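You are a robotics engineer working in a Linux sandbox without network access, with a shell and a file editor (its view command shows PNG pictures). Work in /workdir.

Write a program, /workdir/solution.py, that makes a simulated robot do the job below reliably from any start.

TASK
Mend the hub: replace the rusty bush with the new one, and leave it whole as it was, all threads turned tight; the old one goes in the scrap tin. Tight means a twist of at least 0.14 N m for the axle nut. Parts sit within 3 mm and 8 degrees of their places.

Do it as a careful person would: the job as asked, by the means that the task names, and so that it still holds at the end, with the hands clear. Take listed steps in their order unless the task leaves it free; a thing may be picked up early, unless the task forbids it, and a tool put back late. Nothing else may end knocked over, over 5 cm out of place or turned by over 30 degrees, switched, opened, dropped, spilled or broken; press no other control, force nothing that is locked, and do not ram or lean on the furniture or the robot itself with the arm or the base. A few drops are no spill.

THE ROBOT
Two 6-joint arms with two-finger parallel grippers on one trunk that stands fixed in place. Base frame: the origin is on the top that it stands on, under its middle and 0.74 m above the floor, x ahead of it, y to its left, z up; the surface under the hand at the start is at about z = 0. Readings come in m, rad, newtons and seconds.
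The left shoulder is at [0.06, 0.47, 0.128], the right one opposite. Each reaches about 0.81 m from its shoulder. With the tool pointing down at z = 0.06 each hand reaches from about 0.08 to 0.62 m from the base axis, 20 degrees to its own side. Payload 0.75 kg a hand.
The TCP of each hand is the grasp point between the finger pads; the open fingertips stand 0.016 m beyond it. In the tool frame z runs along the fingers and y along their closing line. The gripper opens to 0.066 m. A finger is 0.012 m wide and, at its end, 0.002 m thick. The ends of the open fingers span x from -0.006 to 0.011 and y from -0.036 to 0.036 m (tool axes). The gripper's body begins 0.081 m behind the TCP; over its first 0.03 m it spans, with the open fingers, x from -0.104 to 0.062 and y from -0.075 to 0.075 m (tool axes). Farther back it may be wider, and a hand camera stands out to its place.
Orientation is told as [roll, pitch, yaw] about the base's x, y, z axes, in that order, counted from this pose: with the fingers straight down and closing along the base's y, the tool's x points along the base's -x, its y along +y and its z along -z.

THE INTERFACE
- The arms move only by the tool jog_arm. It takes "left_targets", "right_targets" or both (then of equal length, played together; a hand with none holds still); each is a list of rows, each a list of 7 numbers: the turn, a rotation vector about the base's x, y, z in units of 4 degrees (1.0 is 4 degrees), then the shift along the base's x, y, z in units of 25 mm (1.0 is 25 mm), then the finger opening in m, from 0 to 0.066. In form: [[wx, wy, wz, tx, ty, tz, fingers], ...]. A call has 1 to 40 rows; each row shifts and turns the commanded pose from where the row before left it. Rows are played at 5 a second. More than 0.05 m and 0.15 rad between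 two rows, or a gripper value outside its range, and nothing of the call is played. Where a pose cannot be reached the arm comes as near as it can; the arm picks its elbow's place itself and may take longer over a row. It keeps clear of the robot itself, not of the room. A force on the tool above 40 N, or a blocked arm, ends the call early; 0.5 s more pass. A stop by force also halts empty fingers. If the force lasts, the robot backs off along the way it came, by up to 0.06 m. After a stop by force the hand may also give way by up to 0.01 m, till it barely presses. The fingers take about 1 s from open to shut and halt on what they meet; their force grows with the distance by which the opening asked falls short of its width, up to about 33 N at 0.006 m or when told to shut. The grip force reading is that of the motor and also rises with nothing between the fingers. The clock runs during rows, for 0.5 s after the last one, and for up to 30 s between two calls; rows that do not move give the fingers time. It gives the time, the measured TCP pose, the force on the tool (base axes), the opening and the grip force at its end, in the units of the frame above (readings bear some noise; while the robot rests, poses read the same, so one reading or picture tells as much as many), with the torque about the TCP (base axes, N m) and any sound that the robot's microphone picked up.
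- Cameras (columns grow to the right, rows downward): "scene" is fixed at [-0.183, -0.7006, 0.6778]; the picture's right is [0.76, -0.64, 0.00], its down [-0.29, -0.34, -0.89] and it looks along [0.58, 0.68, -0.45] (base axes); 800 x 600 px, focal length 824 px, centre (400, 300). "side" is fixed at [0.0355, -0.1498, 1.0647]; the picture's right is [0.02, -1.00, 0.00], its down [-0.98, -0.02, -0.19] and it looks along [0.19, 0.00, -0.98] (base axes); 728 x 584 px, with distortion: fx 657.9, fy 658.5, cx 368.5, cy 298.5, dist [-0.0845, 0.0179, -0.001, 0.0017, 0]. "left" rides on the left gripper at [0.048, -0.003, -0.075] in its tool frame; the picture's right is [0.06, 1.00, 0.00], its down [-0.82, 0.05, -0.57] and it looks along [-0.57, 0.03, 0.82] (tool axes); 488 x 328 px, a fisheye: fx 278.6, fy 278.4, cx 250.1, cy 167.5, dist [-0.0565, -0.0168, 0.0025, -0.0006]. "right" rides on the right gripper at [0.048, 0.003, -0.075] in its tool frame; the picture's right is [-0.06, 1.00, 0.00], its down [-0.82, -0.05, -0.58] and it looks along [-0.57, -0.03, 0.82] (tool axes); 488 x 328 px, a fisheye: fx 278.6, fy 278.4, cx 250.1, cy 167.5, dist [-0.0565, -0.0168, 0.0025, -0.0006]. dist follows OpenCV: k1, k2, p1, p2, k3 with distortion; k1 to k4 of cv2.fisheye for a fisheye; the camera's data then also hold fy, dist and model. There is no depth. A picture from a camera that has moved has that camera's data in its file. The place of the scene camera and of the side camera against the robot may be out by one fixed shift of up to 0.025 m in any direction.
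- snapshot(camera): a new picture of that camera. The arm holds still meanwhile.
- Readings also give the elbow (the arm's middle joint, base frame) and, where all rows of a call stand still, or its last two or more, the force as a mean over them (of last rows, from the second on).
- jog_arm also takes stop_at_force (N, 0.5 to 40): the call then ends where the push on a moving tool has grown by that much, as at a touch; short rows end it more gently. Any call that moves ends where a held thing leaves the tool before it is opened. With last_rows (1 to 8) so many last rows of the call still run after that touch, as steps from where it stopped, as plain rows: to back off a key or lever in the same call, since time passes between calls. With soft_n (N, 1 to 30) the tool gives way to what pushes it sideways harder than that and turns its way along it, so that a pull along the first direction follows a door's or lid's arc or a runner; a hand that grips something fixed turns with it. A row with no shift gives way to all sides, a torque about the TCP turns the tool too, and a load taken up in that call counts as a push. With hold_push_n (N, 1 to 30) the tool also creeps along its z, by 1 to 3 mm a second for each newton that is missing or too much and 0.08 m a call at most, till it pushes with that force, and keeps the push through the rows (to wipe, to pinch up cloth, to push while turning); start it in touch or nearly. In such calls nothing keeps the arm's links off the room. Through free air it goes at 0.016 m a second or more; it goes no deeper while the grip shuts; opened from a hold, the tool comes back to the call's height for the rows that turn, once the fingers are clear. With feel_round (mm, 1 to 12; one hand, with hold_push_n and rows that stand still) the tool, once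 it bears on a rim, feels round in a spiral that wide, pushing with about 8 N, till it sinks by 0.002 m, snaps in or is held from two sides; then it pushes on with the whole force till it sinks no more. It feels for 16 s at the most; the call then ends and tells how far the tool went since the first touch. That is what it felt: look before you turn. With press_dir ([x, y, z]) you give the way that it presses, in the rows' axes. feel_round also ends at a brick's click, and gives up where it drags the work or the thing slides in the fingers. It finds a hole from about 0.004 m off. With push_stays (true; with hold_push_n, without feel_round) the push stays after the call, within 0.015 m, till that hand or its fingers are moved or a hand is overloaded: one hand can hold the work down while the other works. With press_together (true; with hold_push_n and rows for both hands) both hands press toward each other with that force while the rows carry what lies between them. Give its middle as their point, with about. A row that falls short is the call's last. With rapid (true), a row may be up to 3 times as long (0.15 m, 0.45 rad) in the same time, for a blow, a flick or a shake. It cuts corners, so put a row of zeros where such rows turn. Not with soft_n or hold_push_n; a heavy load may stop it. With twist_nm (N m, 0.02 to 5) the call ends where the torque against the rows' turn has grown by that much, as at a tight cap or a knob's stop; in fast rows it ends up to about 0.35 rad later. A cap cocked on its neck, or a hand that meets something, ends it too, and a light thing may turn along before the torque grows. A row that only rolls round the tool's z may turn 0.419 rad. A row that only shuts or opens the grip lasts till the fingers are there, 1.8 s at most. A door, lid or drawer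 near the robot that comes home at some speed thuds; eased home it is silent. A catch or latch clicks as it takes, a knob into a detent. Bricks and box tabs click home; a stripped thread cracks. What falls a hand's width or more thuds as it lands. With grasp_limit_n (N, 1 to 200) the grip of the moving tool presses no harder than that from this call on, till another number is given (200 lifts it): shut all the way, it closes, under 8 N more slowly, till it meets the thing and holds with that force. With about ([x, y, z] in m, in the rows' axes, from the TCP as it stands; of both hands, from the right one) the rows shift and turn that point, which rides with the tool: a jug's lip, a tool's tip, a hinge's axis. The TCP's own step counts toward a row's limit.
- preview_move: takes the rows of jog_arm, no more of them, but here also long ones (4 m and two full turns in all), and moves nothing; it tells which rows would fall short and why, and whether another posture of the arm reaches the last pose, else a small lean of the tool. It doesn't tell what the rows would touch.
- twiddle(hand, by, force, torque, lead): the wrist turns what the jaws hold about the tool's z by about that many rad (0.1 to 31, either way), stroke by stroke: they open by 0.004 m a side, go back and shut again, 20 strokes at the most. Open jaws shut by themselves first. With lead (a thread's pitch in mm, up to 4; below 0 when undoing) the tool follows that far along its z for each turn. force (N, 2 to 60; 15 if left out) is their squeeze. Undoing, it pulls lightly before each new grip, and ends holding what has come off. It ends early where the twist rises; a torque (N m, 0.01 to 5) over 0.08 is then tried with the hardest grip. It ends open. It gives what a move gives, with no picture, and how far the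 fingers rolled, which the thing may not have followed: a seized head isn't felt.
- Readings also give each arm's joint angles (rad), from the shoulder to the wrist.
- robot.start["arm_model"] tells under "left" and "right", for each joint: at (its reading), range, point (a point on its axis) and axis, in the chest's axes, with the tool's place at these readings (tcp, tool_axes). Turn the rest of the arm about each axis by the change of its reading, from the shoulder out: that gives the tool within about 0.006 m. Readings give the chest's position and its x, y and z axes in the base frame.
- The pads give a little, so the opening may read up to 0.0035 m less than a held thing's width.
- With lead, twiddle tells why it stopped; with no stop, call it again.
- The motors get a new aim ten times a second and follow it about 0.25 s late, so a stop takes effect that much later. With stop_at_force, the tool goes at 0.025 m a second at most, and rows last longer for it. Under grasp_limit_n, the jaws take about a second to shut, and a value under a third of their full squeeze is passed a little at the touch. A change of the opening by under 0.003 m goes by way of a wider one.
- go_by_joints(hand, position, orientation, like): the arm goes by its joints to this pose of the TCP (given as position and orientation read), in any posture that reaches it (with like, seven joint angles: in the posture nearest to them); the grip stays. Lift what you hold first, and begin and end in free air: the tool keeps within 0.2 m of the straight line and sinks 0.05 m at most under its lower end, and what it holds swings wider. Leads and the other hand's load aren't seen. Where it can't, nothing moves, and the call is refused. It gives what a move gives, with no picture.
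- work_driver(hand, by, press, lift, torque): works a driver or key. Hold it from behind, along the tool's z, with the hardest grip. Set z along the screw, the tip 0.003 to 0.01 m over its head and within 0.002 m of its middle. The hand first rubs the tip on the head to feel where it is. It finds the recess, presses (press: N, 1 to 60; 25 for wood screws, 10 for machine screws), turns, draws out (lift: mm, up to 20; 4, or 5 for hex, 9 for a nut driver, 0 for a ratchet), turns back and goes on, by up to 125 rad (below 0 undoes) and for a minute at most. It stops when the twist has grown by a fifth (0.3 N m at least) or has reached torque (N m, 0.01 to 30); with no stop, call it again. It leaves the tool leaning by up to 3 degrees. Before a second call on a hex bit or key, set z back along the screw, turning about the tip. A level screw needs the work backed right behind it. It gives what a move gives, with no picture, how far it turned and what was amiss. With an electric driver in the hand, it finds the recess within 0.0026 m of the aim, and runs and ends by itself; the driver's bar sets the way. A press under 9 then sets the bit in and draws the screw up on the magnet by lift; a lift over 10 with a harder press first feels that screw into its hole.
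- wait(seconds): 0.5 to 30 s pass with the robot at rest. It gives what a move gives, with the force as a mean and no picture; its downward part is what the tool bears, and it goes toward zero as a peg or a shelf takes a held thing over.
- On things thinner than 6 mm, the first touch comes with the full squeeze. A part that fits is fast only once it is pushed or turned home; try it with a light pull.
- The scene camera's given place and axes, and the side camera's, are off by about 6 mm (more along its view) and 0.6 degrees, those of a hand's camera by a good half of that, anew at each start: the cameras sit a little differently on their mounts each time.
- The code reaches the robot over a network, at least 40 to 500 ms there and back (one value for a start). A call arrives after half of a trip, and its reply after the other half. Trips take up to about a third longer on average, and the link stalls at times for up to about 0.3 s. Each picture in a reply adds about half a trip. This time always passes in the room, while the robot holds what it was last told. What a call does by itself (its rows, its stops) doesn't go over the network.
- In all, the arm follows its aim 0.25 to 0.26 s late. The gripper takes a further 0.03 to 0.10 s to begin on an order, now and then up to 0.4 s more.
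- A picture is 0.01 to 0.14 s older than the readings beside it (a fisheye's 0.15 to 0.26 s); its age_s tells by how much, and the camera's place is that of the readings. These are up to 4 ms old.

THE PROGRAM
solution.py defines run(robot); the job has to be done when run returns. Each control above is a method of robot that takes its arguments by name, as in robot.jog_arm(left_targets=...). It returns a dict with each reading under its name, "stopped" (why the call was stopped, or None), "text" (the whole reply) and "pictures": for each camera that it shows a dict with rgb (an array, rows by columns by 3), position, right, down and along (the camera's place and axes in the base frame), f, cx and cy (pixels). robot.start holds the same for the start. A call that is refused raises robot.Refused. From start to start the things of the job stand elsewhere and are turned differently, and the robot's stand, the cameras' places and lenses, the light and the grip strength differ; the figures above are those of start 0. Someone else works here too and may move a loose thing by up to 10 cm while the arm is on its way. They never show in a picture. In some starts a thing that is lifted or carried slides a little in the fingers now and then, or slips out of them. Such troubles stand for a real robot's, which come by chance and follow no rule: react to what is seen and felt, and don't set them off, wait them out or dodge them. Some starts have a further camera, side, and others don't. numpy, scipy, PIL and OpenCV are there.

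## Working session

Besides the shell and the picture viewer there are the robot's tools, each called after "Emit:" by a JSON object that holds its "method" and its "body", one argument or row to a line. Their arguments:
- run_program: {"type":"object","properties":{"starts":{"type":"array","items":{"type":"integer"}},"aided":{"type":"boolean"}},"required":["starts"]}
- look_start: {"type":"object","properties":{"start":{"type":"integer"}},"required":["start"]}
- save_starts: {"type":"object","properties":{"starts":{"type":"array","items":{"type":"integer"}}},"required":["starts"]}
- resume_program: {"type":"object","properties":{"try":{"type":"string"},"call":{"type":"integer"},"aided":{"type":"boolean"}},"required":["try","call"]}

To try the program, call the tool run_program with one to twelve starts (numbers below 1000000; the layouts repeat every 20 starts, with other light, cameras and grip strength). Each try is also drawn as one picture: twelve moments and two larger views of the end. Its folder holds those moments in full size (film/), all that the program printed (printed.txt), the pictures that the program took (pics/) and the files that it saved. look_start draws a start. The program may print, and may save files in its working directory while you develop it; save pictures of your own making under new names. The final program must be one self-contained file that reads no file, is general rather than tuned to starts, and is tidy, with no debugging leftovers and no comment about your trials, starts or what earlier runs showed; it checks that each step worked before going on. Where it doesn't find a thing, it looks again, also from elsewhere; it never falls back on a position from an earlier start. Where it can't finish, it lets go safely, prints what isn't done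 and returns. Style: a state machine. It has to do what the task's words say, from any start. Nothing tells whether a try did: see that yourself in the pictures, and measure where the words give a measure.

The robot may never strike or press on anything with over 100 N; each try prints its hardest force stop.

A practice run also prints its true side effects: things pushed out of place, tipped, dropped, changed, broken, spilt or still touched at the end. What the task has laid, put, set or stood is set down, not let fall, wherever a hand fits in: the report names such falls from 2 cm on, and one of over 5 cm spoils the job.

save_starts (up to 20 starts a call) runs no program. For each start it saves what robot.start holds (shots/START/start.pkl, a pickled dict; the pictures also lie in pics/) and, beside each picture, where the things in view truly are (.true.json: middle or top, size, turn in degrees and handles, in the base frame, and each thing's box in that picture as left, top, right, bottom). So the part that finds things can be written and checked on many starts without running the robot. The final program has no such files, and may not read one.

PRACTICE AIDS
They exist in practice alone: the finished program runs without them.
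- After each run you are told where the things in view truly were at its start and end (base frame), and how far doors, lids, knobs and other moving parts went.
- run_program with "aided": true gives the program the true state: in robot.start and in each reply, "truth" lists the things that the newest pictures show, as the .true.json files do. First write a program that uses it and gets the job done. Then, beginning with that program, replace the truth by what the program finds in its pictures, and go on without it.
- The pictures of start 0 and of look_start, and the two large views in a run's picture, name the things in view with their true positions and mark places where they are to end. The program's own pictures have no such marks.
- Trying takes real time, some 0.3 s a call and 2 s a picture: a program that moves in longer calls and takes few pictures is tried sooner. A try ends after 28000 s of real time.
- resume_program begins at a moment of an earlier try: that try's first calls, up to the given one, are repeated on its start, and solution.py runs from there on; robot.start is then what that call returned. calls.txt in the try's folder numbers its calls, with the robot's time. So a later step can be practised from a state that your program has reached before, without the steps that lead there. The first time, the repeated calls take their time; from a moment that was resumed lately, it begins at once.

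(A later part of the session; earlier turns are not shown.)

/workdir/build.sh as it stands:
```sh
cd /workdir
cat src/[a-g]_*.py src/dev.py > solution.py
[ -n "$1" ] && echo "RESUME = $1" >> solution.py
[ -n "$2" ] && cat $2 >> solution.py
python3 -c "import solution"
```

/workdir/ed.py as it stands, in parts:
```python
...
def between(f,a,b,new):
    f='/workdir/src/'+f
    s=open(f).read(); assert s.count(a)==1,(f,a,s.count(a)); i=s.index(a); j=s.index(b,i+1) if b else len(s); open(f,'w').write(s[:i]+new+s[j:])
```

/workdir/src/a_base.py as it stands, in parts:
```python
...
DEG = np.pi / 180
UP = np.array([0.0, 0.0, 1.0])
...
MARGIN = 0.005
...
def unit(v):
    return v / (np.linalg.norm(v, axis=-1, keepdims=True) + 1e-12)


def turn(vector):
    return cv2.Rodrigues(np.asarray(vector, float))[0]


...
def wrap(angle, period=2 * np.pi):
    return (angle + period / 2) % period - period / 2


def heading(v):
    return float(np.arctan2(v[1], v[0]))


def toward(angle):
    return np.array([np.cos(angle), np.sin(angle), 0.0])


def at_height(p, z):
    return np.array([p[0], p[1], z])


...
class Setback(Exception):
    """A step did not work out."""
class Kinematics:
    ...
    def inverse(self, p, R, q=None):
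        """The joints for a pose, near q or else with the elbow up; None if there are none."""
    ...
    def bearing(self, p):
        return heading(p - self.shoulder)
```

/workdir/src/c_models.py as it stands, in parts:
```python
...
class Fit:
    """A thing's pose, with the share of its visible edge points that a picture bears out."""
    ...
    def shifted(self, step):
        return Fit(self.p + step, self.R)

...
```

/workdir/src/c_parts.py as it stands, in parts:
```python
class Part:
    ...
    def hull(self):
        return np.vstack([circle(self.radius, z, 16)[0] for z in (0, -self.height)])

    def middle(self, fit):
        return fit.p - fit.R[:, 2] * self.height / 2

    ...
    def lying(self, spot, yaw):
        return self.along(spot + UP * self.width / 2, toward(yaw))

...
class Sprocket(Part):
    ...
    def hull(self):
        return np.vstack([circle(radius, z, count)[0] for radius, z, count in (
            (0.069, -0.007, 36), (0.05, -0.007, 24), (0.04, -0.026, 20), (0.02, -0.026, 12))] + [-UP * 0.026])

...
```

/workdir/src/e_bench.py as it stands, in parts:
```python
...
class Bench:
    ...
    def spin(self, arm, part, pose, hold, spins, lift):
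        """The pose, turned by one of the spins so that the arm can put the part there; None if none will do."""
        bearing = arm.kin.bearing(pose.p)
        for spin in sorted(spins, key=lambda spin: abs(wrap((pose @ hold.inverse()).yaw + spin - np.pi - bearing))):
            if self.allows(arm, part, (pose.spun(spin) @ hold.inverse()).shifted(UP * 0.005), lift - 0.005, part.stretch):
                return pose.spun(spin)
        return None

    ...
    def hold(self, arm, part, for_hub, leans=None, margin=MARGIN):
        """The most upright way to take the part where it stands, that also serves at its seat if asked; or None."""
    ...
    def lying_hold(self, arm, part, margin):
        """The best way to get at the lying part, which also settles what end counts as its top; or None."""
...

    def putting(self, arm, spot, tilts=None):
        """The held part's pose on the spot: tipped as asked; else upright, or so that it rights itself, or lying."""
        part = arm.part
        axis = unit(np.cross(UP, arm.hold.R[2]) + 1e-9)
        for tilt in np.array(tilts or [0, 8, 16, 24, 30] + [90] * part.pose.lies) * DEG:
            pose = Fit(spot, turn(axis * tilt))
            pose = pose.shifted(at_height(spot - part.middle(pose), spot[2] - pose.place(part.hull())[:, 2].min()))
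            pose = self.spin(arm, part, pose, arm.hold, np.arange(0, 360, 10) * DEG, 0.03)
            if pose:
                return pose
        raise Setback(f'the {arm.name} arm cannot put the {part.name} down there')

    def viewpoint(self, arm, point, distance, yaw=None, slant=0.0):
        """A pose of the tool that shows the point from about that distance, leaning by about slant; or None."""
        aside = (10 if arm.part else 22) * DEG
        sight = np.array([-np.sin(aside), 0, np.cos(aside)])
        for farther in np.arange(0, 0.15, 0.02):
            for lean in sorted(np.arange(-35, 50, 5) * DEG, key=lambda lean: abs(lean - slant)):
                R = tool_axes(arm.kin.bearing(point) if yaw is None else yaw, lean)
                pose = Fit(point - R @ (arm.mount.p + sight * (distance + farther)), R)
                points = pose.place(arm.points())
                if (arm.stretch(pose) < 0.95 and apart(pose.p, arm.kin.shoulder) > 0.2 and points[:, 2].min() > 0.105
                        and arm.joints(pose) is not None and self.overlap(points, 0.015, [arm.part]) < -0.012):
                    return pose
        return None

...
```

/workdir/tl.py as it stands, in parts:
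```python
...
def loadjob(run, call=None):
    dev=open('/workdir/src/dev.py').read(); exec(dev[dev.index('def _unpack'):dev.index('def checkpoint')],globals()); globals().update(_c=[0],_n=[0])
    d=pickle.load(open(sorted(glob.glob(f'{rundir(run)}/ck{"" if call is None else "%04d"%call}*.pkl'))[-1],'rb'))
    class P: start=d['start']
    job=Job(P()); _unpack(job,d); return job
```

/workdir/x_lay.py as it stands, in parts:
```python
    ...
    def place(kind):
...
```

```bash
cd /workdir; cat src/a_base.py src/d_arm.py
```

```text
from functools import cached_property
from itertools import product

import cv2
import numpy as np
from scipy.optimize import least_squares
from scipy.spatial.transform import Rotation

MM = 1e-3
DEG = np.pi / 180
UP = np.array([0.0, 0.0, 1.0])
FINGERS_DOWN = np.diag([-1.0, 1.0, -1.0])
OPEN = 0.066
TIP = 0.016
HOVER = 0.007
MARGIN = 0.005
ROLL = 2.75
NEAR, FAR = 0.06, 0.47
LINE = 2
SURE = 0.6
PITCH = 0.00125


def unit(v):
    return v / (np.linalg.norm(v, axis=-1, keepdims=True) + 1e-12)


def turn(vector):
    return cv2.Rodrigues(np.asarray(vector, float))[0]


def turn_vector(R):
    return Rotation.from_matrix(R).as_rotvec()


def about_z(angle):
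    return turn(UP * angle)


def wrap(angle, period=2 * np.pi):
    return (angle + period / 2) % period - period / 2


def heading(v):
    return float(np.arctan2(v[1], v[0]))


def toward(angle):
    return np.array([np.cos(angle), np.sin(angle), 0.0])


def at_height(p, z):
    return np.array([p[0], p[1], z])


def apart(a, b):
    return float(np.hypot(a[0] - b[0], a[1] - b[1]))


def tool_axes(yaw, lean=0.0):
    """Tool axes with the camera looking toward yaw and the fingers leaning that way."""
    return about_z(yaw) @ turn([0, -lean, 0]) @ FINGERS_DOWN


class Setback(Exception):
    """A step did not work out."""


class Kinematics:
    """The six moving joints of one arm, from the model that the robot gives."""

    def __init__(self, start, name):
        model = start['arm_model'][name]
        chest, axes = np.array(start['chest position']), np.array(start['chest axes']).T
        self.used = [i for i, (lo, hi) in enumerate(model['range']) if hi > lo]
        self.at = np.array(model['at'])[self.used]
        self.points = np.array(model['point'])[self.used] @ axes.T + chest
        self.axes = unit(np.array(model['axis'])[self.used] @ axes.T)
        self.tcp = axes @ model['tcp'] + chest
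        self.tool = axes @ Rotation.from_matrix(np.array(model['tool_axes']).T).as_matrix()
        self.shoulder, elbow, wrist = self.points[[1, 2, 4]]
        upper, fore = elbow - self.shoulder, wrist - elbow
        self.hand = np.linalg.norm(self.tcp - wrist)
        self.span = np.linalg.norm(upper) + np.linalg.norm(fore)
        self.straight = self.at[2] - np.arctan2(np.cross(upper, fore) @ self.axes[2], upper @ fore)
        self.facing = heading(wrist - self.shoulder)
        self.roll_sign = np.sign(self.axes[5] @ self.tool[:, 2])
        self.low, self.high = (np.array(model['range'])[self.used] + [0.17, -0.17]).T
        self.low[2], self.low[4] = self.straight + 0.2, 0.3

    def forward(self, q):
        """TCP, tool axes and Jacobian (shift over turn)."""
        R, t = np.eye(3), np.zeros(3)
        points, axes = [], []
        for point, axis, angle in zip(self.points, self.axes, q - self.at):
            points.append(R @ point + t)
            axes.append(R @ axis)
            R = R @ turn(axis * angle)
            t = points[-1] - R @ point
        p = R @ self.tcp + t
        return p, R @ self.tool, np.vstack([np.cross(axes, p - np.array(points)).T, np.array(axes).T])

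    def error(self, q, p, R):
        now, axes, J = self.forward(q)
        return np.r_[p - now, turn_vector(R @ axes.T)], J

    def inverse(self, p, R, q=None):
        """The joints for a pose, near q or else with the elbow up; None if there are none."""
        if self.stretch(p, R) >= 1:
            return None
        fresh = q is None
        if fresh:
            swing = wrap(self.bearing(p - R[:, 2] * self.hand) - self.facing) * self.axes[0, 2]
            q = np.array([self.at[0] + swing, 0, 1.4, 0, 1.5, 0])
            q[5] = self.roll_sign * heading(self.forward(q)[1].T @ R[:, 0])
        for _ in range(60):
            error, J = self.error(q, p, R)
            if np.abs(error).max() < 1e-6:
                return np.r_[q[:5], wrap(q[5])] if fresh else q
            step = np.linalg.solve(J.T @ J + 1e-7 * np.eye(6), J.T @ error)
            q = q + step * min(1.0, 0.25 / np.abs(step).max())
            q[2] = max(q[2], self.straight + 0.01)
        return None

    def stretch(self, p, R):
        """Distance from shoulder to wrist as a share of the straight arm."""
        return np.linalg.norm(p - R[:, 2] * self.hand - self.shoulder) / self.span

    def bearing(self, p):
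        return heading(p - self.shoulder)


BODY = np.array([(x, y, z) for x in np.linspace(-0.11, 0.068, 15) for y in np.linspace(-0.08, 0.08, 13) for z in (-0.076, -0.111)]
                + [(x, y, z) for x, z in ((0.05, -0.068), (0.066, -0.06), (0.08, -0.08)) for y in np.linspace(-0.021, 0.021, 5)])


def hand_points(opening):
    """Points on the fingers, the gripper's body and its camera, in tool axes."""
    fingers = [(x, side * (opening / 2 + y), TIP - h) for h in np.linspace(0, 0.09, 16) for side in (-1, 1)
               for x in np.linspace(-0.002 - 0.29 * h, 0.009 + 0.21 * h, 6) for y in (0.065 * h, 0.002 + 0.39 * h)]
    return np.vstack([fingers, BODY])


class Arm:
    """One arm. Poses given to it and told by it are true ones: its readings, corrected by what its camera sees.

    Each joint sags under the arm's weight and sticks within a band round its command. The arm keeps track of the
    commanded pose (aim) and leads each joint by its sag, by its friction and by a bias that it learns as it moves.
    """

    FRICTION = np.array([0.002, 0.0115, 0.006, 0.003, 0.003, 0.003])

    def __init__(self, rig, name):
        self.rig, self.name = rig, name
        self.kin = Kinematics(rig.state, name)
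        self.side = np.sign(self.kin.shoulder[1])
        self.home = Fit([0.28, 0.4 * self.side, 0.25], tool_axes(0))
        self.offsets, self.shift, self.bias = np.zeros(6), np.zeros(3), np.zeros(6)
        self.opening = OPEN
        self.aim = self.read()
        self.part = self.hold = None
        self.update()
        self.mount = self.find_mount(View(rig.state['pictures'][name]))

    def value(self, key):
        return self.rig.state[self.name + '_' + key]

    def read(self):
        return Fit(self.value('position'), Rotation.from_euler('xyz', self.value('orientation')).as_matrix() @ FINGERS_DOWN)

    def update(self):
        """Joints and true pose from the newest readings."""
        q, read = np.array(self.value('joint angles'))[self.kin.used], self.read()
        error, J = self.kin.error(q, read.p, read.R)
        weighted = J.T * [30, 30, 30, 1, 1, 1]
        self.q = q + np.linalg.solve(weighted @ J + np.eye(6), weighted @ error)
        self.tool = self.pose(self.q)
        self.gap = self.value('finger_gap')

    def pose(self, q):
        p, R, _ = self.kin.forward(q + self.offsets)
        return Fit(p + self.shift, R)

    def joints(self, pose, near=None):
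        """The joint readings for a true pose; None if it is out of reach."""
        q = self.kin.inverse(pose.p - self.shift, pose.R, None if near is None else near + self.offsets)
        if q is not None and np.all((q - self.offsets > self.kin.low) & (q - self.offsets < self.kin.high)):
            return q - self.offsets
        return None

    def stretch(self, pose):
        return self.kin.stretch(pose.p - self.shift, pose.R)

    def within_reach(self, pose, stretch=0.975):
        """The pose, leaning outward about its fingertips as far as it takes to reach it."""
        axis = np.cross(toward(self.kin.bearing(pose.p)), UP)
        tip = pose.place(UP * TIP)
        for lean in np.arange(0, 45, 0.5) * DEG:
            R = turn(axis * lean) @ pose.R
            leaning = Fit(tip - R[:, 2] * TIP, R)
            if self.stretch(leaning) <= stretch and self.joints(leaning) is not None:
                break
        return leaning

    def points(self):
        """Points on the hand and on what it holds, in tool axes."""
        if self.part:
            return np.vstack([hand_points(self.part.width), self.hold.place(self.part.hull())])
        return hand_points(self.opening)

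    def find_mount(self, view):
        return fit_mount(view, self.read().inverse() @ Fit(view.p, view.R), self.gap)

    def look(self):
        """A new picture, with the camera where it truly is as far as known, and the fingers masked."""
        view = View(self.rig.call('snapshot', camera=self.name)['pictures'][self.name])
        if self.mount.share < 0.88 and self.opening == OPEN:
            self.mount = best([self.mount, self.find_mount(view)])
        self.register(view)
        view.clear &= ~finger_mask(view, self.tool, self.gap)
        return view

    def register(self, view):
        camera = self.tool @ self.mount
        view.p, view.R = camera.p, camera.R

    def correct(self, seen, true):
        """Take over the correction under which a thing seen at one pose lies at its true pose."""
        tool = true @ seen.inverse() @ self.tool
        for _ in range(3):
            error, J = self.kin.error(self.q + self.offsets, tool.p, tool.R)
            spread = J[3:].T * np.array([1, 1, 0.3, 1, 1, 1])[:, None]
            self.offsets = self.offsets + spread @ np.linalg.solve(J[3:] @ spread, error[3:])
        self.shift = tool.p - self.kin.forward(self.q + self.offsets)[0]
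        self.update()

    def play(self, poses, step=0.145, **options):
        """Command these poses (as read, not corrected) in rows that turn by step at most; tells whether all were played."""
        way = [self.aim]
        for pose in poses:
            last = way[-1]
            swing, shift = turn_vector(pose.R @ last.R.T), pose.p - last.p
            count = int(max(np.linalg.norm(swing) / step, np.linalg.norm(shift) / 0.045)) + 1
            way += [Fit(last.p + shift * share, turn(swing * share) @ last.R) for share in np.arange(1, count + 1) / count]
        for first in range(0, len(way) - 1, 40):
            chain = way[first:first + 41]
            rows = [np.r_[turn_vector(b.R @ a.R.T) / (4 * DEG), (b.p - a.p) / 0.025, self.opening].tolist()
                    for a, b in zip(chain, chain[1:])]
            reply = self.rig.call('jog_arm', **{self.name + '_targets': rows}, **options)
            short = bool(reply['stopped']) or 'out of reach' in reply['text']
            self.aim = self.command(self.q) if short else chain[-1]
            if self.part and not self.holds(self.part):
                raise Setback(f'the {self.part.name} slipped out')
            if short:
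                return False
        return True

    def holds(self, part):
        return self.gap > part.width - 0.005

    def go_home(self):
        """Go by the joints, which makes the commanded pose known."""
        angles = Rotation.from_matrix(self.home.R @ FINGERS_DOWN).as_euler('xyz')
        self.rig.call('go_by_joints', hand=self.name, position=self.home.p.tolist(), orientation=angles.tolist())
        self.aim = self.home

    def sag(self, q):
        p, R, _ = self.kin.forward(q)
        return np.array([0, 0.0025 - 0.043 * apart(p - 0.12 * R[:, 2], self.kin.shoulder), -0.008, 0, 0, 0]) + self.bias

    def command(self, q, lead=0):
        """The commanded pose under which the joints come to these readings."""
        return Fit(*self.kin.forward(q + self.sag(q) + lead)[:2])

    def slack(self):
        """How far the joints' friction can keep the tool from its height."""
        return max(self.FRICTION[1] * apart(self.tool.p, self.kin.shoulder), 0.005)

    def follow(self, path, free=True):
        """Run through these joint readings, each joint led by its friction, and leave each in the middle of its band."""
        steps = np.diff(np.vstack([self.q, path]), axis=0)
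        leads = np.sign(steps) * (np.abs(steps).sum(0) > 0.001) * self.FRICTION
        commands = [(self.q, leads[0]), *zip(path, leads)] + [(path[-1], leads[-1])] * 2 + [(path[-1], 0)]
        done = self.play([self.command(q, lead) for q, lead in commands])
        if free and not done:
            raise Setback(f'the {self.name} arm was stopped')
        if free:
            self.learn((path[-1] - self.q) * (leads[-1] != 0))
        return done

    def learn(self, miss):
        """Put a miss of the joints down partly to their bias, partly to an error in the aim."""
        causes = np.hstack([np.eye(6), 0.25 * np.linalg.pinv(self.kin.forward(self.q)[2])[:, :3]])
        step = 0.3 * np.linalg.pinv(causes) @ miss
        self.bias = np.clip(self.bias + step[:6], -0.02, 0.02)
        self.aim = self.aim.shifted(-0.25 * step[6:])

    def line(self, q, pose, speed):
        """Joint readings along the straight line from q to a pose, about speed apart."""
        goal = self.joints(pose)
        if goal is None:
            raise Setback(f'the {self.name} arm cannot reach {np.round(pose.p, 3)}')
        first, swing = self.pose(q).p, np.abs(goal - q)
        count = int(max(np.linalg.norm(pose.p - first) / speed, swing.sum() / 0.2, swing.max() / 0.1)) + 1
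        path = []
        for share in np.arange(1, count + 1) / count:
            between = q + (goal - q) * share
            straight = self.joints(Fit(first + (pose.p - first) * share, self.pose(between).R), between)
            path.append(between if straight is None else straight)
        return path

    def move(self, *poses, speed=0.025, free=True):
        path = [self.q]
        for pose in poses:
            path += self.line(path[-1], pose, speed)
        return self.follow(np.array(path[1:]), free)

    def nudge(self, pose):
        """A small correction that leaves the stiff shoulder alone and lets the tool tip a little instead."""
        error, J = self.kin.error(self.q + self.offsets, pose.p - self.shift, pose.R)
        weight = np.array([1, 1, 1, 0.03, 0.03, 0.05])
        J[:, 1] = 0
        self.follow((self.q + np.linalg.lstsq(J * weight[:, None], error * weight, rcond=1e-6)[0])[None])

    def rise(self, height):
        self.move(self.within_reach(self.tool.shifted(UP * height)), speed=0.01, free=False)

    def near(self, pose, within):
        return (apart(self.tool.p, pose.p) < within and abs(self.tool.p[2] - pose.p[2]) < 1.5 * within
                and np.linalg.norm(turn_vector(pose.R @ self.tool.R.T)) < 1.5 * DEG)

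    def settle(self, pose, within=0.8 * MM, tries=5):
        for _ in range(tries):
            if self.near(pose, within):
                return
            if self.near(pose, 2.5 * MM):
                self.nudge(pose)
            else:
                self.move(pose, speed=0.015)

    @property
    def upthrust(self):
        return self.value('contact_force')[2]

    @property
    def rolled(self):
        """The last joint's angle, anticlockwise from above."""
        return -self.kin.roll_sign * self.q[5]

    @property
    def twist(self):
        """The torque with which the tool turns its hold clockwise from above."""
        return -float(self.read().R[:, 2] @ self.value('torque'))

    def roll(self, angle, step=0.4, **options):
        """Turn the last joint alone, anticlockwise from above; tells whether it went all the way."""
        return self.play([Fit(self.aim.p, self.aim.R @ about_z(-angle * share)) for share in (0.5, 1)], step, **options)

    def fingers(self, opening):
        self.opening = float(np.clip(opening, 0, OPEN))
        self.play([self.aim] * 2)


class Rig:
    """The robot with its newest readings."""

    def __init__(self, robot):
        self.robot = robot
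        self.state = dict(robot.start)
        self.left, self.right = Arm(self, 'left'), Arm(self, 'right')

    def call(self, control, **arguments):
        try:
            reply = getattr(self.robot, control)(**arguments)
        except self.robot.Refused as refusal:
            raise Setback(f'{control} was refused: {refusal}') from refusal
        self.state.update(reply)
        self.left.update()
        self.right.update()
        return reply
```

```bash
cd /workdir; cat src/c_parts.py; cat t.py; cat x_lay.py
```

```text
class Part:
    """A loose part, with its frame in the middle of its top face.

    pose is where it was last known to be, and seated tells that this is its place on the hub.
    spot is where it is to be put down, and missed lists the places where a hand came for it in vain.
    """

    boss = 0.0
    period = None
    entry = AXLE_TOP
    stretch = 0.955
    lean = 26
    room = 0.055
    lying_yaws, lying_leans = (0,), range(38, -32, -4)

    def __init__(self, name, face, top, width, height, depth):
        self.name, self.top, self.width, self.height, self.depth = name, top, width, height, depth
        self.radius = width / 2
        self.face, self.end = Shape(face), Shape(face + [(circle(width / 2, -height, 36), 'foot', 'foot', 0)])
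        self.barrel, self.side = (barrel_shape(width / 2, height, kind) for kind in ('foot', 'side'))
        self.pinch = np.array([0.003, 0, TIP - 0.004])
        self.pose, self.seated, self.spot, self.missed = None, False, None, []

    @property
    def opening(self):
        """How wide the fingers open to go round it."""
        return self.width + (0.008 if self.pose.askew else 0.014 if self.pose.lies else 0.02)

    def hull(self):
        return np.vstack([circle(self.radius, z, 16)[0] for z in (0, -self.height)])

    def middle(self, fit):
        return fit.p - fit.R[:, 2] * self.height / 2

    def summit(self, fit):
        return max(fit.place(self.hull())[:, 2].max(), fit.p[2] + self.boss)

    def rise(self, fit):
        """How far it has to go up from this pose on its seat to be clear."""
        return self.entry + HOVER - fit.p[2] + self.height

    def standing(self, spot, yaw=0.0):
        return Fit(spot + UP * self.height, about_z(yaw))

    def along(self, middle, axis):
        """Its pose with the top face toward axis."""
        R = about_z(heading(axis)) @ turn([0, np.arccos(axis[2]), 0]) @ about_z(np.pi / 2)
        return Fit(middle + axis * self.height / 2, R)

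    def lying(self, spot, yaw):
        return self.along(spot + UP * self.width / 2, toward(yaw))

    def ends(self, fit, ahead):
        """The two ways to tell how it lies, with either end as its top; first the end that faces a hand coming this way."""
        ends = [self.along(self.middle(fit), fit.R[:, 2] * side) for side in (1, -1)]
        return sorted(ends, key=lambda end: end.R[:, 2] @ toward(ahead))

    def resting(self, fit):
        """The nearest pose in which it stands or lies level."""
        if fit.lies:
            return self.along(self.middle(fit), toward(heading(fit.R[:, 2])))
        return self.standing(self.middle(fit) - UP * self.height / 2, fit.yaw)

    def hold(self, yaw, lean):
        """Its pose in a tool that takes it from above, turned against it by yaw."""
        R = tool_axes(yaw, lean)
        below = 0.004 * np.cos(lean) + 0.005 * abs(np.sin(lean))
        return Fit(UP * (self.boss - self.depth + below) - R @ self.pinch, R).inverse()

    def lying_hold(self, yaw, lean):
        """Its pose in a tool that takes it as it lies; at a yaw of 0 the camera faces its top."""
        pose, R = self.lying(np.zeros(3), np.pi), tool_axes(yaw, lean)
        pinch = np.array([-self.height / 6 * np.cos(yaw), 0, self.width / 2 - 0.002])
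        return Fit(pinch - R @ self.pinch, R).inverse() @ pose

    def spins(self):
        """The turns about its axis that make no difference on the hub."""
        return np.arange(-180, 180, 10) * DEG

    def aspects(self, fit, ahead):
        """Ways to look at it, best first: its pose, with the yaw and slant of the hand if these matter."""
        if not fit.lies:
            return [(fit, ())]
        return [(end, (heading(-end.R[:, 2]) + yaw * DEG, 0 if yaw else 20 * DEG))
                for yaw in self.lying_yaws[:2] for end in self.ends(fit, ahead)]

    def coloured(self, view, fit):
        """Whether the colour at this pose may be its own."""
        return True

    def locate(self, view, guess, radius, depth=0.007, tilt=0.015):
        """The best fit of its face within radius of the guess, and up to depth nearer or farther."""
        sight = guess.p - view.p
        reach = int(radius / np.linalg.norm(sight) * view.focal[0]) + 1
        if guess.lies:
            shape, spins = self.end if guess.faces(view) else self.side, np.arange(-3, 4) * 8 * DEG
        else:
            shape, spins = self.face, np.arange(-0.4, 0.5, 0.2) * self.period if self.period else [0.0]
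        rough = [best(slide(view, shape, guess.shifted(unit(sight) * farther).spun(spin), reach) for spin in spins)
                 for farther in (-depth, 0, depth)]
        return best(fit_shape(view, shape, fit, FINE, 0.005, tilt, 0.15 if len(spins) > 1 else tilt) for fit in rough)

    def in_hand(self, view, tool, hold):
        """Its pose in the fingers. Distance and tilt show poorly, so they stay unless it has clearly slid or tipped."""
        def seen(tip, reach):
            guess = slide(view, self.face, tool @ Fit(hold.p, turn([0, tip, 0]) @ hold.R), reach)
            return fit_shape(view, self.face, guess, FINE, 0.003, 0.01, 0.05)

        held, fit = tool @ hold, seen(0, 8)
        kept = Fit(view.p + unit(fit.p - view.p) * np.linalg.norm(held.p - view.p), held.R, fit.share)
        slid = np.linalg.norm(kept.p - held.p) > 1.5 * MM
        if slid or fit.share < 0.8:
            other = best(seen(tip, 22) for tip in np.arange(-6, 7) * 5 * DEG)
            moved = np.linalg.norm(np.cross(other.p - held.p, unit(held.p - view.p))) > 1.5 * MM
            if (moved or other.R[:, 2] @ held.R[:, 2] < np.cos(8 * DEG)) and other.share > fit.share + 0.15:
                return other
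        return fit if slid else kept

    def sits(self, view, seat):
        """Whether the picture shows it on its seat."""
        fit = self.locate(view, seat, 0.004)
        note('seated', self.name, round(fit.share, 2), change(fit, seat))
        return fit.share > 0.8 and apart(view.on_level(view.project(fit.p), seat.p[2]), seat.p) < 0.0035

    def scan(self, view, level, centre, radius, count=6):
        """The likeliest standing and lying poses of the part on a level within radius of centre."""
        rows, columns = view.clear.shape
        tiles = np.stack(np.meshgrid(np.arange(20, columns, 40), np.arange(20, rows, 40)), -1).reshape(-1, 2)
        standing, lying = [], []
        for tile in tiles[view.ray(tiles)[:, 2] < -0.45]:
            spot = view.on_level(tile, level)
            if (apart(spot, centre) < radius + 0.1 * np.linalg.norm(spot - view.p)
                    and view.clear[tile[1] - 20:tile[1] + 20, tile[0] - 20:tile[0] + 20].any()):
                standing.append(slide(view, self.face, self.standing(spot), 20))
                lying += [slide(view, self.barrel, self.lying(spot, heading(view.p - spot) + yaw), 20, 2)
                          for yaw in np.arange(-90, 90, 15) * DEG]
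        standing, lying = (distinct([fit for fit in fits if apart(fit.p, centre) < radius], count)
                           for fits in (standing, lying))
        return [self.locate(view, fit, 0.002) for fit in standing], lying


class Nut(Part):
    period = np.pi / 3
    stretch = 0.978
    lying_leans = (4, 8, 0, 12, 16, 20, -4, -8)

    def __init__(self):
        face = [(hexagon(0.01047, 0, shares=np.linspace(0.2, 0.8, 6)), 'rim', 'rim', 0),
                (circle(0.006, 0, 24, side=-1), 'flat', 'bores', 0)]
        super().__init__('axle nut', face, NUT_FREE + 0.011, 0.019, 0.011, 0.008)
        self.radius, self.pinch[0], self.side = 0.011, 0.0, self.end
        self.walls = Shape([(hexagon(0.01097, z, shares=np.linspace(0.15, 0.85, 8)), 'foot', name, 0)
                            for z, name in ((0.0012, 'rim'), (-0.0094, 'foot'))]
                           + [(circle(0.0063, 0.0009, 24), 'foot', 'bore', 0)])

    def lying_hold(self, yaw, lean):
        """Its corners give no grip, so the fingertips go behind it, to tip it over."""
        R = tool_axes(yaw, lean)
        return Fit(np.array([0.023 + 0.012 * np.tan(lean), 0, 0.007]) - R[:, 2] * TIP, R).inverse() @ self.lying(np.zeros(3), np.pi)

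    def on_axle(self, view, axle):
        """Its height and turn on the axle, from the edges that face the camera."""
        tries = [slide(view, self.walls, Fit(at_height(axle, z), about_z(yaw)), 0)
                 for z in np.arange(NUT_SEAT - 0.001, NUT_FREE + 0.004, 0.0005) + self.height
                 for yaw in np.arange(0, self.period, 5 * DEG)]
        return fit_shape(view, self.walls, best(tries), FINE[1:], 0.0003, 0.005, 0.1, 0.002)

    def sits(self, view, seat):
        """Its brass shows against the grey of the boss."""
        fit = self.on_axle(view, seat.p)
        brass = tint(ring_colour(view, fit.p - UP * 0.005, 0.01), ring_colour(view, at_height(seat.p, BOSS_TOP), 0.0155))
        note('seated nut', round(fit.share, 2), round(brass, 2), change(fit, seat))
        return fit.share > 0.45 and brass > 0.33


class Spacer(Part):
    def __init__(self):
        face = [(circle(0.01084, 0, 36), 'rim', 'rim', 0), (circle(0.0067, 0, 24, side=-1), 'flat', 'bores', 0)]
        super().__init__('spacer', face, NUT_SEAT, 0.022, 0.014, 0.010)

    def sits(self, view, seat):
        """Its wall shows dark against the boss."""
        wall, boss = ring_colour(view, seat.p - UP * 0.009, 0.011), ring_colour(view, at_height(seat.p, BOSS_TOP), 0.0155)
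        note('seated spacer', round(wall.sum() / boss.sum(), 2))
        return wall.sum() < 0.72 * boss.sum()


class Bush(Part):
    """Where the fingers have no room at its sides, a lying bush is taken from end to end."""

    entry = BUSH_TOP
    lying_yaws = (0, 90, 15, -15, 75, 105)

    def __init__(self, name, face):
        super().__init__(name, face, BUSH_TOP, 0.026, 0.024, 0.0085)

    def stuck(self, view, seat):
        """Its pose if the picture shows it askew in the mouth of its socket."""
        axes = [toward(yaw) * np.sin(tilt) + UP * np.cos(tilt) for yaw in np.arange(0, 360, 15) * DEG for tilt in (0.7, 0.95)]
        rough = [self.along(at_height(seat.p, HUB_TOP + 0.004), axis) for axis in axes]
        rough = distinct([slide(view, self.end, fit, 10) for fit in rough if fit.faces(view)], 6, 0)
        fit = best(fit_shape(view, self.end, fit, FINE, 0.003, 0.1, 0.1) for fit in rough)
        note('stuck', round(fit.share, 2), round(fit.tilt / DEG))
        aside = apart(view.on_level(view.project(fit.p), BUSH_TOP), seat.p)
        return fit if fit.askew and fit.faces(view) and fit.share > 0.72 and aside > 0.005 else None

    def coloured(self, view, fit):
        """Lying, the two bushes differ only in the colour of their walls."""
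        red, green, _ = view.colours(view.project(grid(self.middle(fit) + UP * 0.012, 0.006, 0.002))).T + 10
        return not fit.lies or (np.percentile(green / red, 75) < 0.8) == isinstance(self, RustyBush)


class NewBush(Bush):
    def __init__(self):
        super().__init__('new bush', [(circle(0.01145, 0, 36), 'flat', 'rim', 1),
                                      (circle(0.00675, 0, 36, side=-1), 'flat', 'bores', 1)])


class RustyBush(Bush):
    def __init__(self):
        super().__init__('rusty bush', [(circle(0.0125, 0, 36), 'rim', 'rim', 0),
                                        (circle(0.00505, 0, 16, side=-1), 'flat', 'bores', 0)])

    def sits(self, view, seat):
        return rust(view, seat.p) > 0.12


class Sprocket(Part):
    """Its frame lies in the middle of its plate's top; it is taken by its boss."""

    boss = BOSS_TOP - PLATE
    lean = 34
    room = 0.03

    def __init__(self):
        super().__init__('sprocket', [(circle(0.069, 0, 36), 'rim', 'rim', 0)], PLATE, 0.042, 0.026, 0.011)
        self.radius = 0.069

    def hull(self):
        return np.vstack([circle(radius, z, count)[0] for radius, z, count in (
            (0.069, -0.007, 36), (0.05, -0.007, 24), (0.04, -0.026, 20), (0.02, -0.026, 12))] + [-UP * 0.026])

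    def spins(self):
        return [0.0]

    def resting(self, fit):
        return fit if fit.tilt > 2.5 * DEG else super().resting(fit)

    def locate(self, view, guess, radius, depth=None, tilt=None):
        return find_sprocket(view, guess, radius, 20 * DEG, 45 * DEG)

    def in_hand(self, view, tool, hold):
        return find_sprocket(view, tool @ hold, 0.008, 20 * DEG, 15 * DEG)

    def sits(self, view, seat):
        fit = self.locate(view, seat, 0.008)
        note('seated sprocket', round(fit.share, 2), change(fit, seat))
        return (fit.share > SURE and apart(fit.p, seat.p) < 0.012 and abs(fit.p[2] - seat.p[2]) < 0.008
                and abs(wrap(fit.yaw - seat.yaw)) < 6 * DEG)

    def scan(self, view, level, centre, radius, count=3):
        places = grid(at_height(centre, level + self.height), radius, 0.005)
        score = toothed(view, places, np.eye(3)[None], 2.5)
        rough = distinct([Fit(places[k], np.eye(3), score[k]) for k in np.argsort(-score)[:400]], count, 0.04)
        return [self.locate(view, fit, 0.015) for fit in rough], []


def distinct(fits, count, spacing=0.015):
    """The best fits that lie apart from each other."""
    chosen = []
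    for fit in sorted(fits, key=lambda fit: -fit.share):
        if len(chosen) < count and all(apart(fit.p, other.p) > spacing for other in chosen):
            chosen.append(fit)
    return chosen


def find_bare_hub(view, guess, shape, radius, play):
    """The best fit of the bare hub within radius of the guess; play tells how far off its angles may be."""
    sight = guess.p - view.p
    reach = int(radius / np.linalg.norm(sight) * view.focal[0]) + 1
    rough = [best(slide(view, shape, Fit(guess.p + sight * height / sight[2], guess.R @ about_z(spin)), reach, 1 + reach // 20)
                  for spin in (-play, 0, play)) for height in np.arange(-3, 4) * 0.003]
    return best(fit_shape(view, shape, fit, ((4, None),) + FINE, tilt=play, spin=play, anchor=Fit(fit.p, guess.R))
                for fit in rough + [guess])


def ring_colour(view, centre, radius):
    """The colour on that side of a level ring which faces the camera."""
    P, N, _ = circle(radius, 0, 36)
    near = N @ unit(at_height(view.p - centre, 0)) > 0.3
    return np.median(view.colours(view.project(centre + P[near])), 0) + 10


def tint(colour, grey):
    """How much blue a colour lacks against red, as a share; grey tells the colour cast."""
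    return float(1 - colour[2] / colour[0] * grey[0] / grey[2])


def rust(view, top):
    """How brown the face of a bush shows against the hub round it."""
    return tint(ring_colour(view, top, 0.0095), ring_colour(view, at_height(top, HUB_TOP), 0.016))


def is_red(colours):
    red, green, blue = np.moveaxis(colours, -1, 0)
    return (red > 1.35 * green + 12) & (green - blue < 0.22 * (red - green))


def tin_outline(margin):
    corners = np.array([(1, 1, 0), (-1, 1, 0), (-1, -1, 0), (1, -1, 0)]) * (np.array([0.055, 0.0425, 0]) + margin)
    return polygon(corners, np.linspace(0.2, 0.8, 5))[0]


def redness(view):
    red = is_red(cv2.GaussianBlur(view.image, (0, 0), 1)) & view.clear
    return cv2.GaussianBlur(red.astype(np.float32), (0, 0), 1.5)


def tin_scores(view, red, places, yaw, least):
    """How well the red tin suits each place; less than the share least of its rim in view counts against it."""
    a, b = (view.project(tin_outline(margin) @ about_z(yaw).T + places[:, None]) for margin in (-0.007, 0.007))
    seen = view.sees(a) & view.sees(b)
    gain = (view.colours(a, red) - view.colours(b, red)) * seen
    return gain.sum(1) / np.maximum(seen.sum(1), least * seen.shape[1])


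def find_tin(view, least):
    """The pose of the red tin's rim, if the picture shows about the share least of it."""
    red = redness(view)
    _, _, sizes, middles = cv2.connectedComponentsWithStats((red > 0.5).astype(np.uint8))
    fits = []
    for middle in middles[1:][(sizes[1:, 4] > 800) & (view.ray(middles[1:])[:, 2] < -0.6)]:
        places = grid(view.on_level(middle, TIN_TOP), 0.03, 0.004)
        for yaw in np.arange(0, 180, 7.5) * DEG:
            score = tin_scores(view, red, places, yaw, least)
            fits.append(Fit(places[score > score.max() - 0.02].mean(0), about_z(yaw), score.max()))
    return best(fits) if fits and best(fits).share > 0.72 else None


def holds_rust(view, tin):
    """Whether a patch inside the tin shows brown against its red."""
    inside = grid(-UP * 0.012, 0.046, 0.002)
    uv = view.project(tin.place(inside[np.abs(inside[:, 1]) < 0.035]))
    red, green, blue = view.colours(uv[view.sees(uv)], cv2.GaussianBlur(view.image, (0, 0), 1)).T + 10
    brown = (green - blue) / red
    note('brown', np.sum(brown > np.median(brown) + 0.075))
    return np.sum(brown > np.median(brown) + 0.075) > 45


def bare_places(view, centre, radius):
    """Places round centre where the picture shows bare ground within radius, and how doubtful each of them is."""
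    step = 0.003
    places = grid(at_height(centre, BOARD / 2), 0.18, step)
    size = int(round(np.sqrt(len(places))))
    uv = view.project(places).reshape(size, size, 2)
    colours = view.colours(uv, cv2.GaussianBlur(view.image, (0, 0), 1))
    shade = cv2.GaussianBlur(np.log(np.maximum(colours, 0) + 20), (0, 0), 0.7)
    busy = np.hypot(cv2.Sobel(shade, -1, 1, 0), cv2.Sobel(shade, -1, 0, 1)).max(2)
    busy[~view.sees(uv) | is_red(colours)] = 9
    busy[[0, -1]] = busy[:, [0, -1]] = 9
    near, wide = (cv2.dilate(busy, cv2.getStructuringElement(cv2.MORPH_ELLIPSE, (2 * int(r / step) + 1,) * 2)).ravel()
                  for r in (radius, radius + 0.025))
    return places[near < 0.8], (np.maximum(near, 0.3) + 0.4 * np.clip(wide, 0.5, 1.5))[near < 0.8]
from tl import *
job=loadjob('038_start112',227); part=job.bush; arm=job.left; job.hub=job.tin=None
for p in job.parts: p.pose=None
print(arm.kin.low,arm.kin.high)
for d in np.arange(0.2,0.6,0.03):
    row=[]
    for rel in (0,15,30,45,60,75,90,-30,-60):
        p=at_height(arm.kin.shoulder,0.006)+d*toward(-0.6)
        part.pose=part.lying(p,-0.6+rel*DEG); h=job.lying_hold(arm,part,MARGIN)
        if not h: row.append('   --   '); continue
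        t=part.pose@h.inverse(); arm.part,arm.hold=part,h
        try: pt=round(job.putting(arm,p).tilt/DEG)
        except Setback: pt=-1
        arm.part=None
        row.append(f"{round(180-t.tilt/DEG):3d}{'e' if abs(h.R[1,2])>.5 else ' '}/{pt:3d}")
    print(f'{d:.2f}',' '.join(row))


def experiment(job):
    bush = job.bush; rng = np.random.default_rng(SEED)
    def retry(f):
        for _ in range(4):
            try: return f()
            except Setback as e:
                say('setback', e); job.free_hands()
        raise SystemExit('gave up')
    def lay():
        job.find(bush)
        if bush.pose.lies: return
        arm = job.nearest_arms(bush.pose.p)[0]
        job.choose_spot(arm, bush)
        job.grab(arm, bush, job.hold(arm, bush, False, [-30]))
        job.set_down(arm, bush.spot, [88, 84, 80, 76, 72, 68])
        job.find(bush)
    def place(kind):
        lay()
        here = bush.pose
        for _ in range(300):
            p = job.tin.place(rng.uniform(-1, 1, 3) * [0.037, 0.025, 0]) if kind == 'tin' else job.hub.p + rng.uniform(0.085, 0.105) * toward(rng.uniform(0, 6.3))
            if kind == 'top': p = job.hub.p + rng.uniform(0.03, 0.042) * toward(rng.uniform(0, 6.3))
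            p[2] = HUB_TOP if kind == 'top' else BOARD
            if job.overlap(p[None] + UP * 0.004, 0.014, [bush]) > 0 or p[0] > 0.44: continue
            for arm in job.nearest_arms(here.p)[:1]:
                bush.pose = bush.lying(p, rng.uniform(0, 6.3))
                hold = job.lying_hold(arm, bush, 0 if kind == 'tin' else MARGIN)
                target = bush.pose
                if not hold or kind == 'end' and abs(hold.R[1, 2]) < 0.8: continue
                for end in bush.ends(here, 0):
                    bush.pose = end
                    if job.allows(arm, bush, end @ hold.inverse(), 0.04, bush.stretch):
                        say('placing', kind, bush.middle(target), 'r', round(apart(p, job.hub.p), 3), 'yaw', round(heading(target.R[:, 2]) / DEG), 'across', round(hold.R[1, 2], 2))
                        job.grab(arm, bush, hold)
                        goal = target @ hold.inverse()
                        job.travel(arm, goal.shifted(UP * 0.035)); job.lower(arm, goal, 0.02); job.let_go(arm)
                        return
        bush.pose = here
        say('no placing', kind)
    def recover():
        job.find(bush)
        say('found', bush.middle(bush.pose), bush.pose.lies, round(heading(bush.pose.R[:, 2]) / DEG))
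        arm = job.take(bush, job.nearest_arms(job.seat(bush).p), True)
        job.park(arm)
    for arm in job.arms: arm.opening = OPEN; arm.go_home()
    bush.pose = bush.standing(at_height(job.seat(bush).p, BOARD / 2)); retry(recover); say('recovered')
    for kind in KINDS:
        retry(lambda: place(kind))
        bush.pose = bush.standing(at_height(job.seat(bush).p, BOARD / 2))
        c = _c[0]; retry(recover); say('recovered in', _c[0] - c)
SEED, KINDS = 3, ['hub', 'tin', 'hub', 'tin']
```

```bash
cd /workdir; cat > e.py <<'EOF'
from ed import *
between('e_bench.py', "    def putting(self", "    def viewpoint(", '''    def putting(self, arm, spot, tilts=None):
        """The held part's pose on the spot: tipped as asked; else upright, or so that it rights itself.

        Failing that a lying part is laid down across the arm, from where it can be stood up.
        """
        part = arm.part
        axis = unit(np.cross(UP, arm.hold.R[2]) + 1e-9)
        for tilt in tilts or [0, 8, 16, 24, 30] + [90] * part.pose.lies:
            pose = Fit(spot, turn(axis * tilt * DEG))
            pose = pose.shifted(at_height(spot - part.middle(pose), spot[2] - pose.place(part.hull())[:, 2].min()))
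            spins = np.arange(0, 360, 10) * DEG
            across = np.abs(wrap(heading(pose.R[:, 2]) + spins - arm.kin.bearing(spot), np.pi)) > 45 * DEG
            pose = self.spin(arm, part, pose, arm.hold, spins[across | (tilt < 90)], 0.03)
            if pose:
                return pose
        raise Setback(f'the {arm.name} arm cannot put the {part.name} down there')

''')
EOF
python3 e.py; cat ed.py; ./build.sh; cat > t.py <<'EOF'
from tl import *
job=loadjob('038_start112',227); part=job.bush; arm=job.left; job.hub=job.tin=None
for p in job.parts: p.pose=None
for d in np.arange(0.2,0.6,0.03):
    row=[]
    for rel in (0,15,30,45,60,75,90,-30,-60):
        p=at_height(arm.kin.shoulder,0.006)+d*toward(-0.6)
        part.pose=part.lying(p,-0.6+rel*DEG); h=job.lying_hold(arm,part,MARGIN)
        if not h: row.append('   --   '); continue
        t=part.pose@h.inverse(); arm.part,arm.hold=part,h
        try:
            pp=job.putting(arm,p); pt=round(pp.tilt/DEG); off=round(wrap(heading(pp.R[:,2])+0.6,np.pi)/DEG) if pt>60 else 0
        except Setback: pt=-1; off=0
        arm.part=None
        row.append(f"{round(180-t.tilt/DEG):3d}{'e' if abs(h.R[1,2])>.5 else ' '}/{pt:3d}/{off:3d}")
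    print(f'{d:.2f}',' '.join(row))
EOF
python3 t.py
```

```text
def sub(f,a,b,n=1):
    f='/workdir/src/'+f
    s=open(f).read(); assert s.count(a)==n,(f,a,s.count(a)); open(f,'w').write(s.replace(a,b))
def between(f,a,b,new):
    f='/workdir/src/'+f
    s=open(f).read(); assert s.count(a)==1,(f,a,s.count(a)); i=s.index(a); j=s.index(b,i+1) if b else len(s); open(f,'w').write(s[:i]+new+s[j:])
0.20  18 / 90/-46  26 / 24/  0  34 / 16/  0  38 / 16/  0  38 / 16/  0  38 / 16/  0  38 / 16/  0  30 / 24/  0  38 / 16/  0
0.23  18 / 90/-46  34 / 16/  0  38 / 16/  0  38 / 16/  0  38 / 16/  0  38 / 16/  0  38 / 16/  0  38 / 16/  0  38 / 16/  0
0.26  18 / 90/-46  38 / 16/  0  38 / 16/  0  38 / 16/  0  38 / 16/  0  38 / 16/  0  38 / 16/  0  38 / 16/  0  38 / 16/  0
0.29  18 / 90/-46  38 / 16/  0  38 / 16/  0  38 / 16/  0  38 / 16/  0  38 / 16/  0  38 / 16/  0  38 / 16/  0  38 / 16/  0
0.32  18 / 90/-46  38 / 16/  0  38 / 16/  0  38 / 16/  0  38 / 16/  0  38 / 16/  0  38 / 16/  0  38 / 16/  0  38 / 16/  0
0.35  18 / 90/-46  22 / 30/  0  38 / 16/  0  38 / 16/  0  38 / 16/  0  38 / 16/  0  38 / 16/  0  38 / 16/  0  38 / 16/  0
0.38  22 / 30/  0  22 / 30/  0  38 / 16/  0  38 / 16/  0  38 / 16/  0  38 / 16/  0  38 / 16/  0  38 / 16/  0  38 / 16/  0
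0.41  22 / 30/  0  26 / 24/  0  38 / 16/  0  38 / 16/  0  38 / 16/  0  38 / 16/  0  38 / 16/  0  38 / 16/  0  38 / 16/  0
0.44  26 / 24/  0  26 / 24/  0  38 / 16/  0  38 / 16/  0  38 / 16/  0  38 / 16/  0  38 / 16/  0  38 / 16/  0  38 / 16/  0
0.47  26 / 24/  0  30 / 24/  0  38 / 16/  0  38 / 16/  0  38 / 16/  0  38 / 16/  0  38 / 16/  0  38 / 16/  0  38 / 16/  0
0.50  26 / 24/  0  30 / 24/  0  38 / 16/  0  38 / 16/  0  38 / 16/  0  38 / 16/  0  38 / 16/  0  38 / 16/  0  38 / 16/  0
0.53  30 / 24/  0  34 / 16/  0  38 / 16/  0  38 / 16/  0  38 / 16/  0  38 / 16/  0  38 / 16/  0  38 / 16/  0  38 / 16/  0
0.56  34 / 16/  0  38 / 16/  0  38 / 16/  0  38 / 16/  0  38 / 16/  0  38 / 16/  0  18 / 90/-46  38 / 16/  0  38 / 16/  0
0.59  34 / 16/  0  38 / 16/  0  38 / 16/  0  38 / 16/  0  38 / 16/  0  38 / 16/  0  34e/ -1/  0  38 / 16/  0  38 / 16/  0
```

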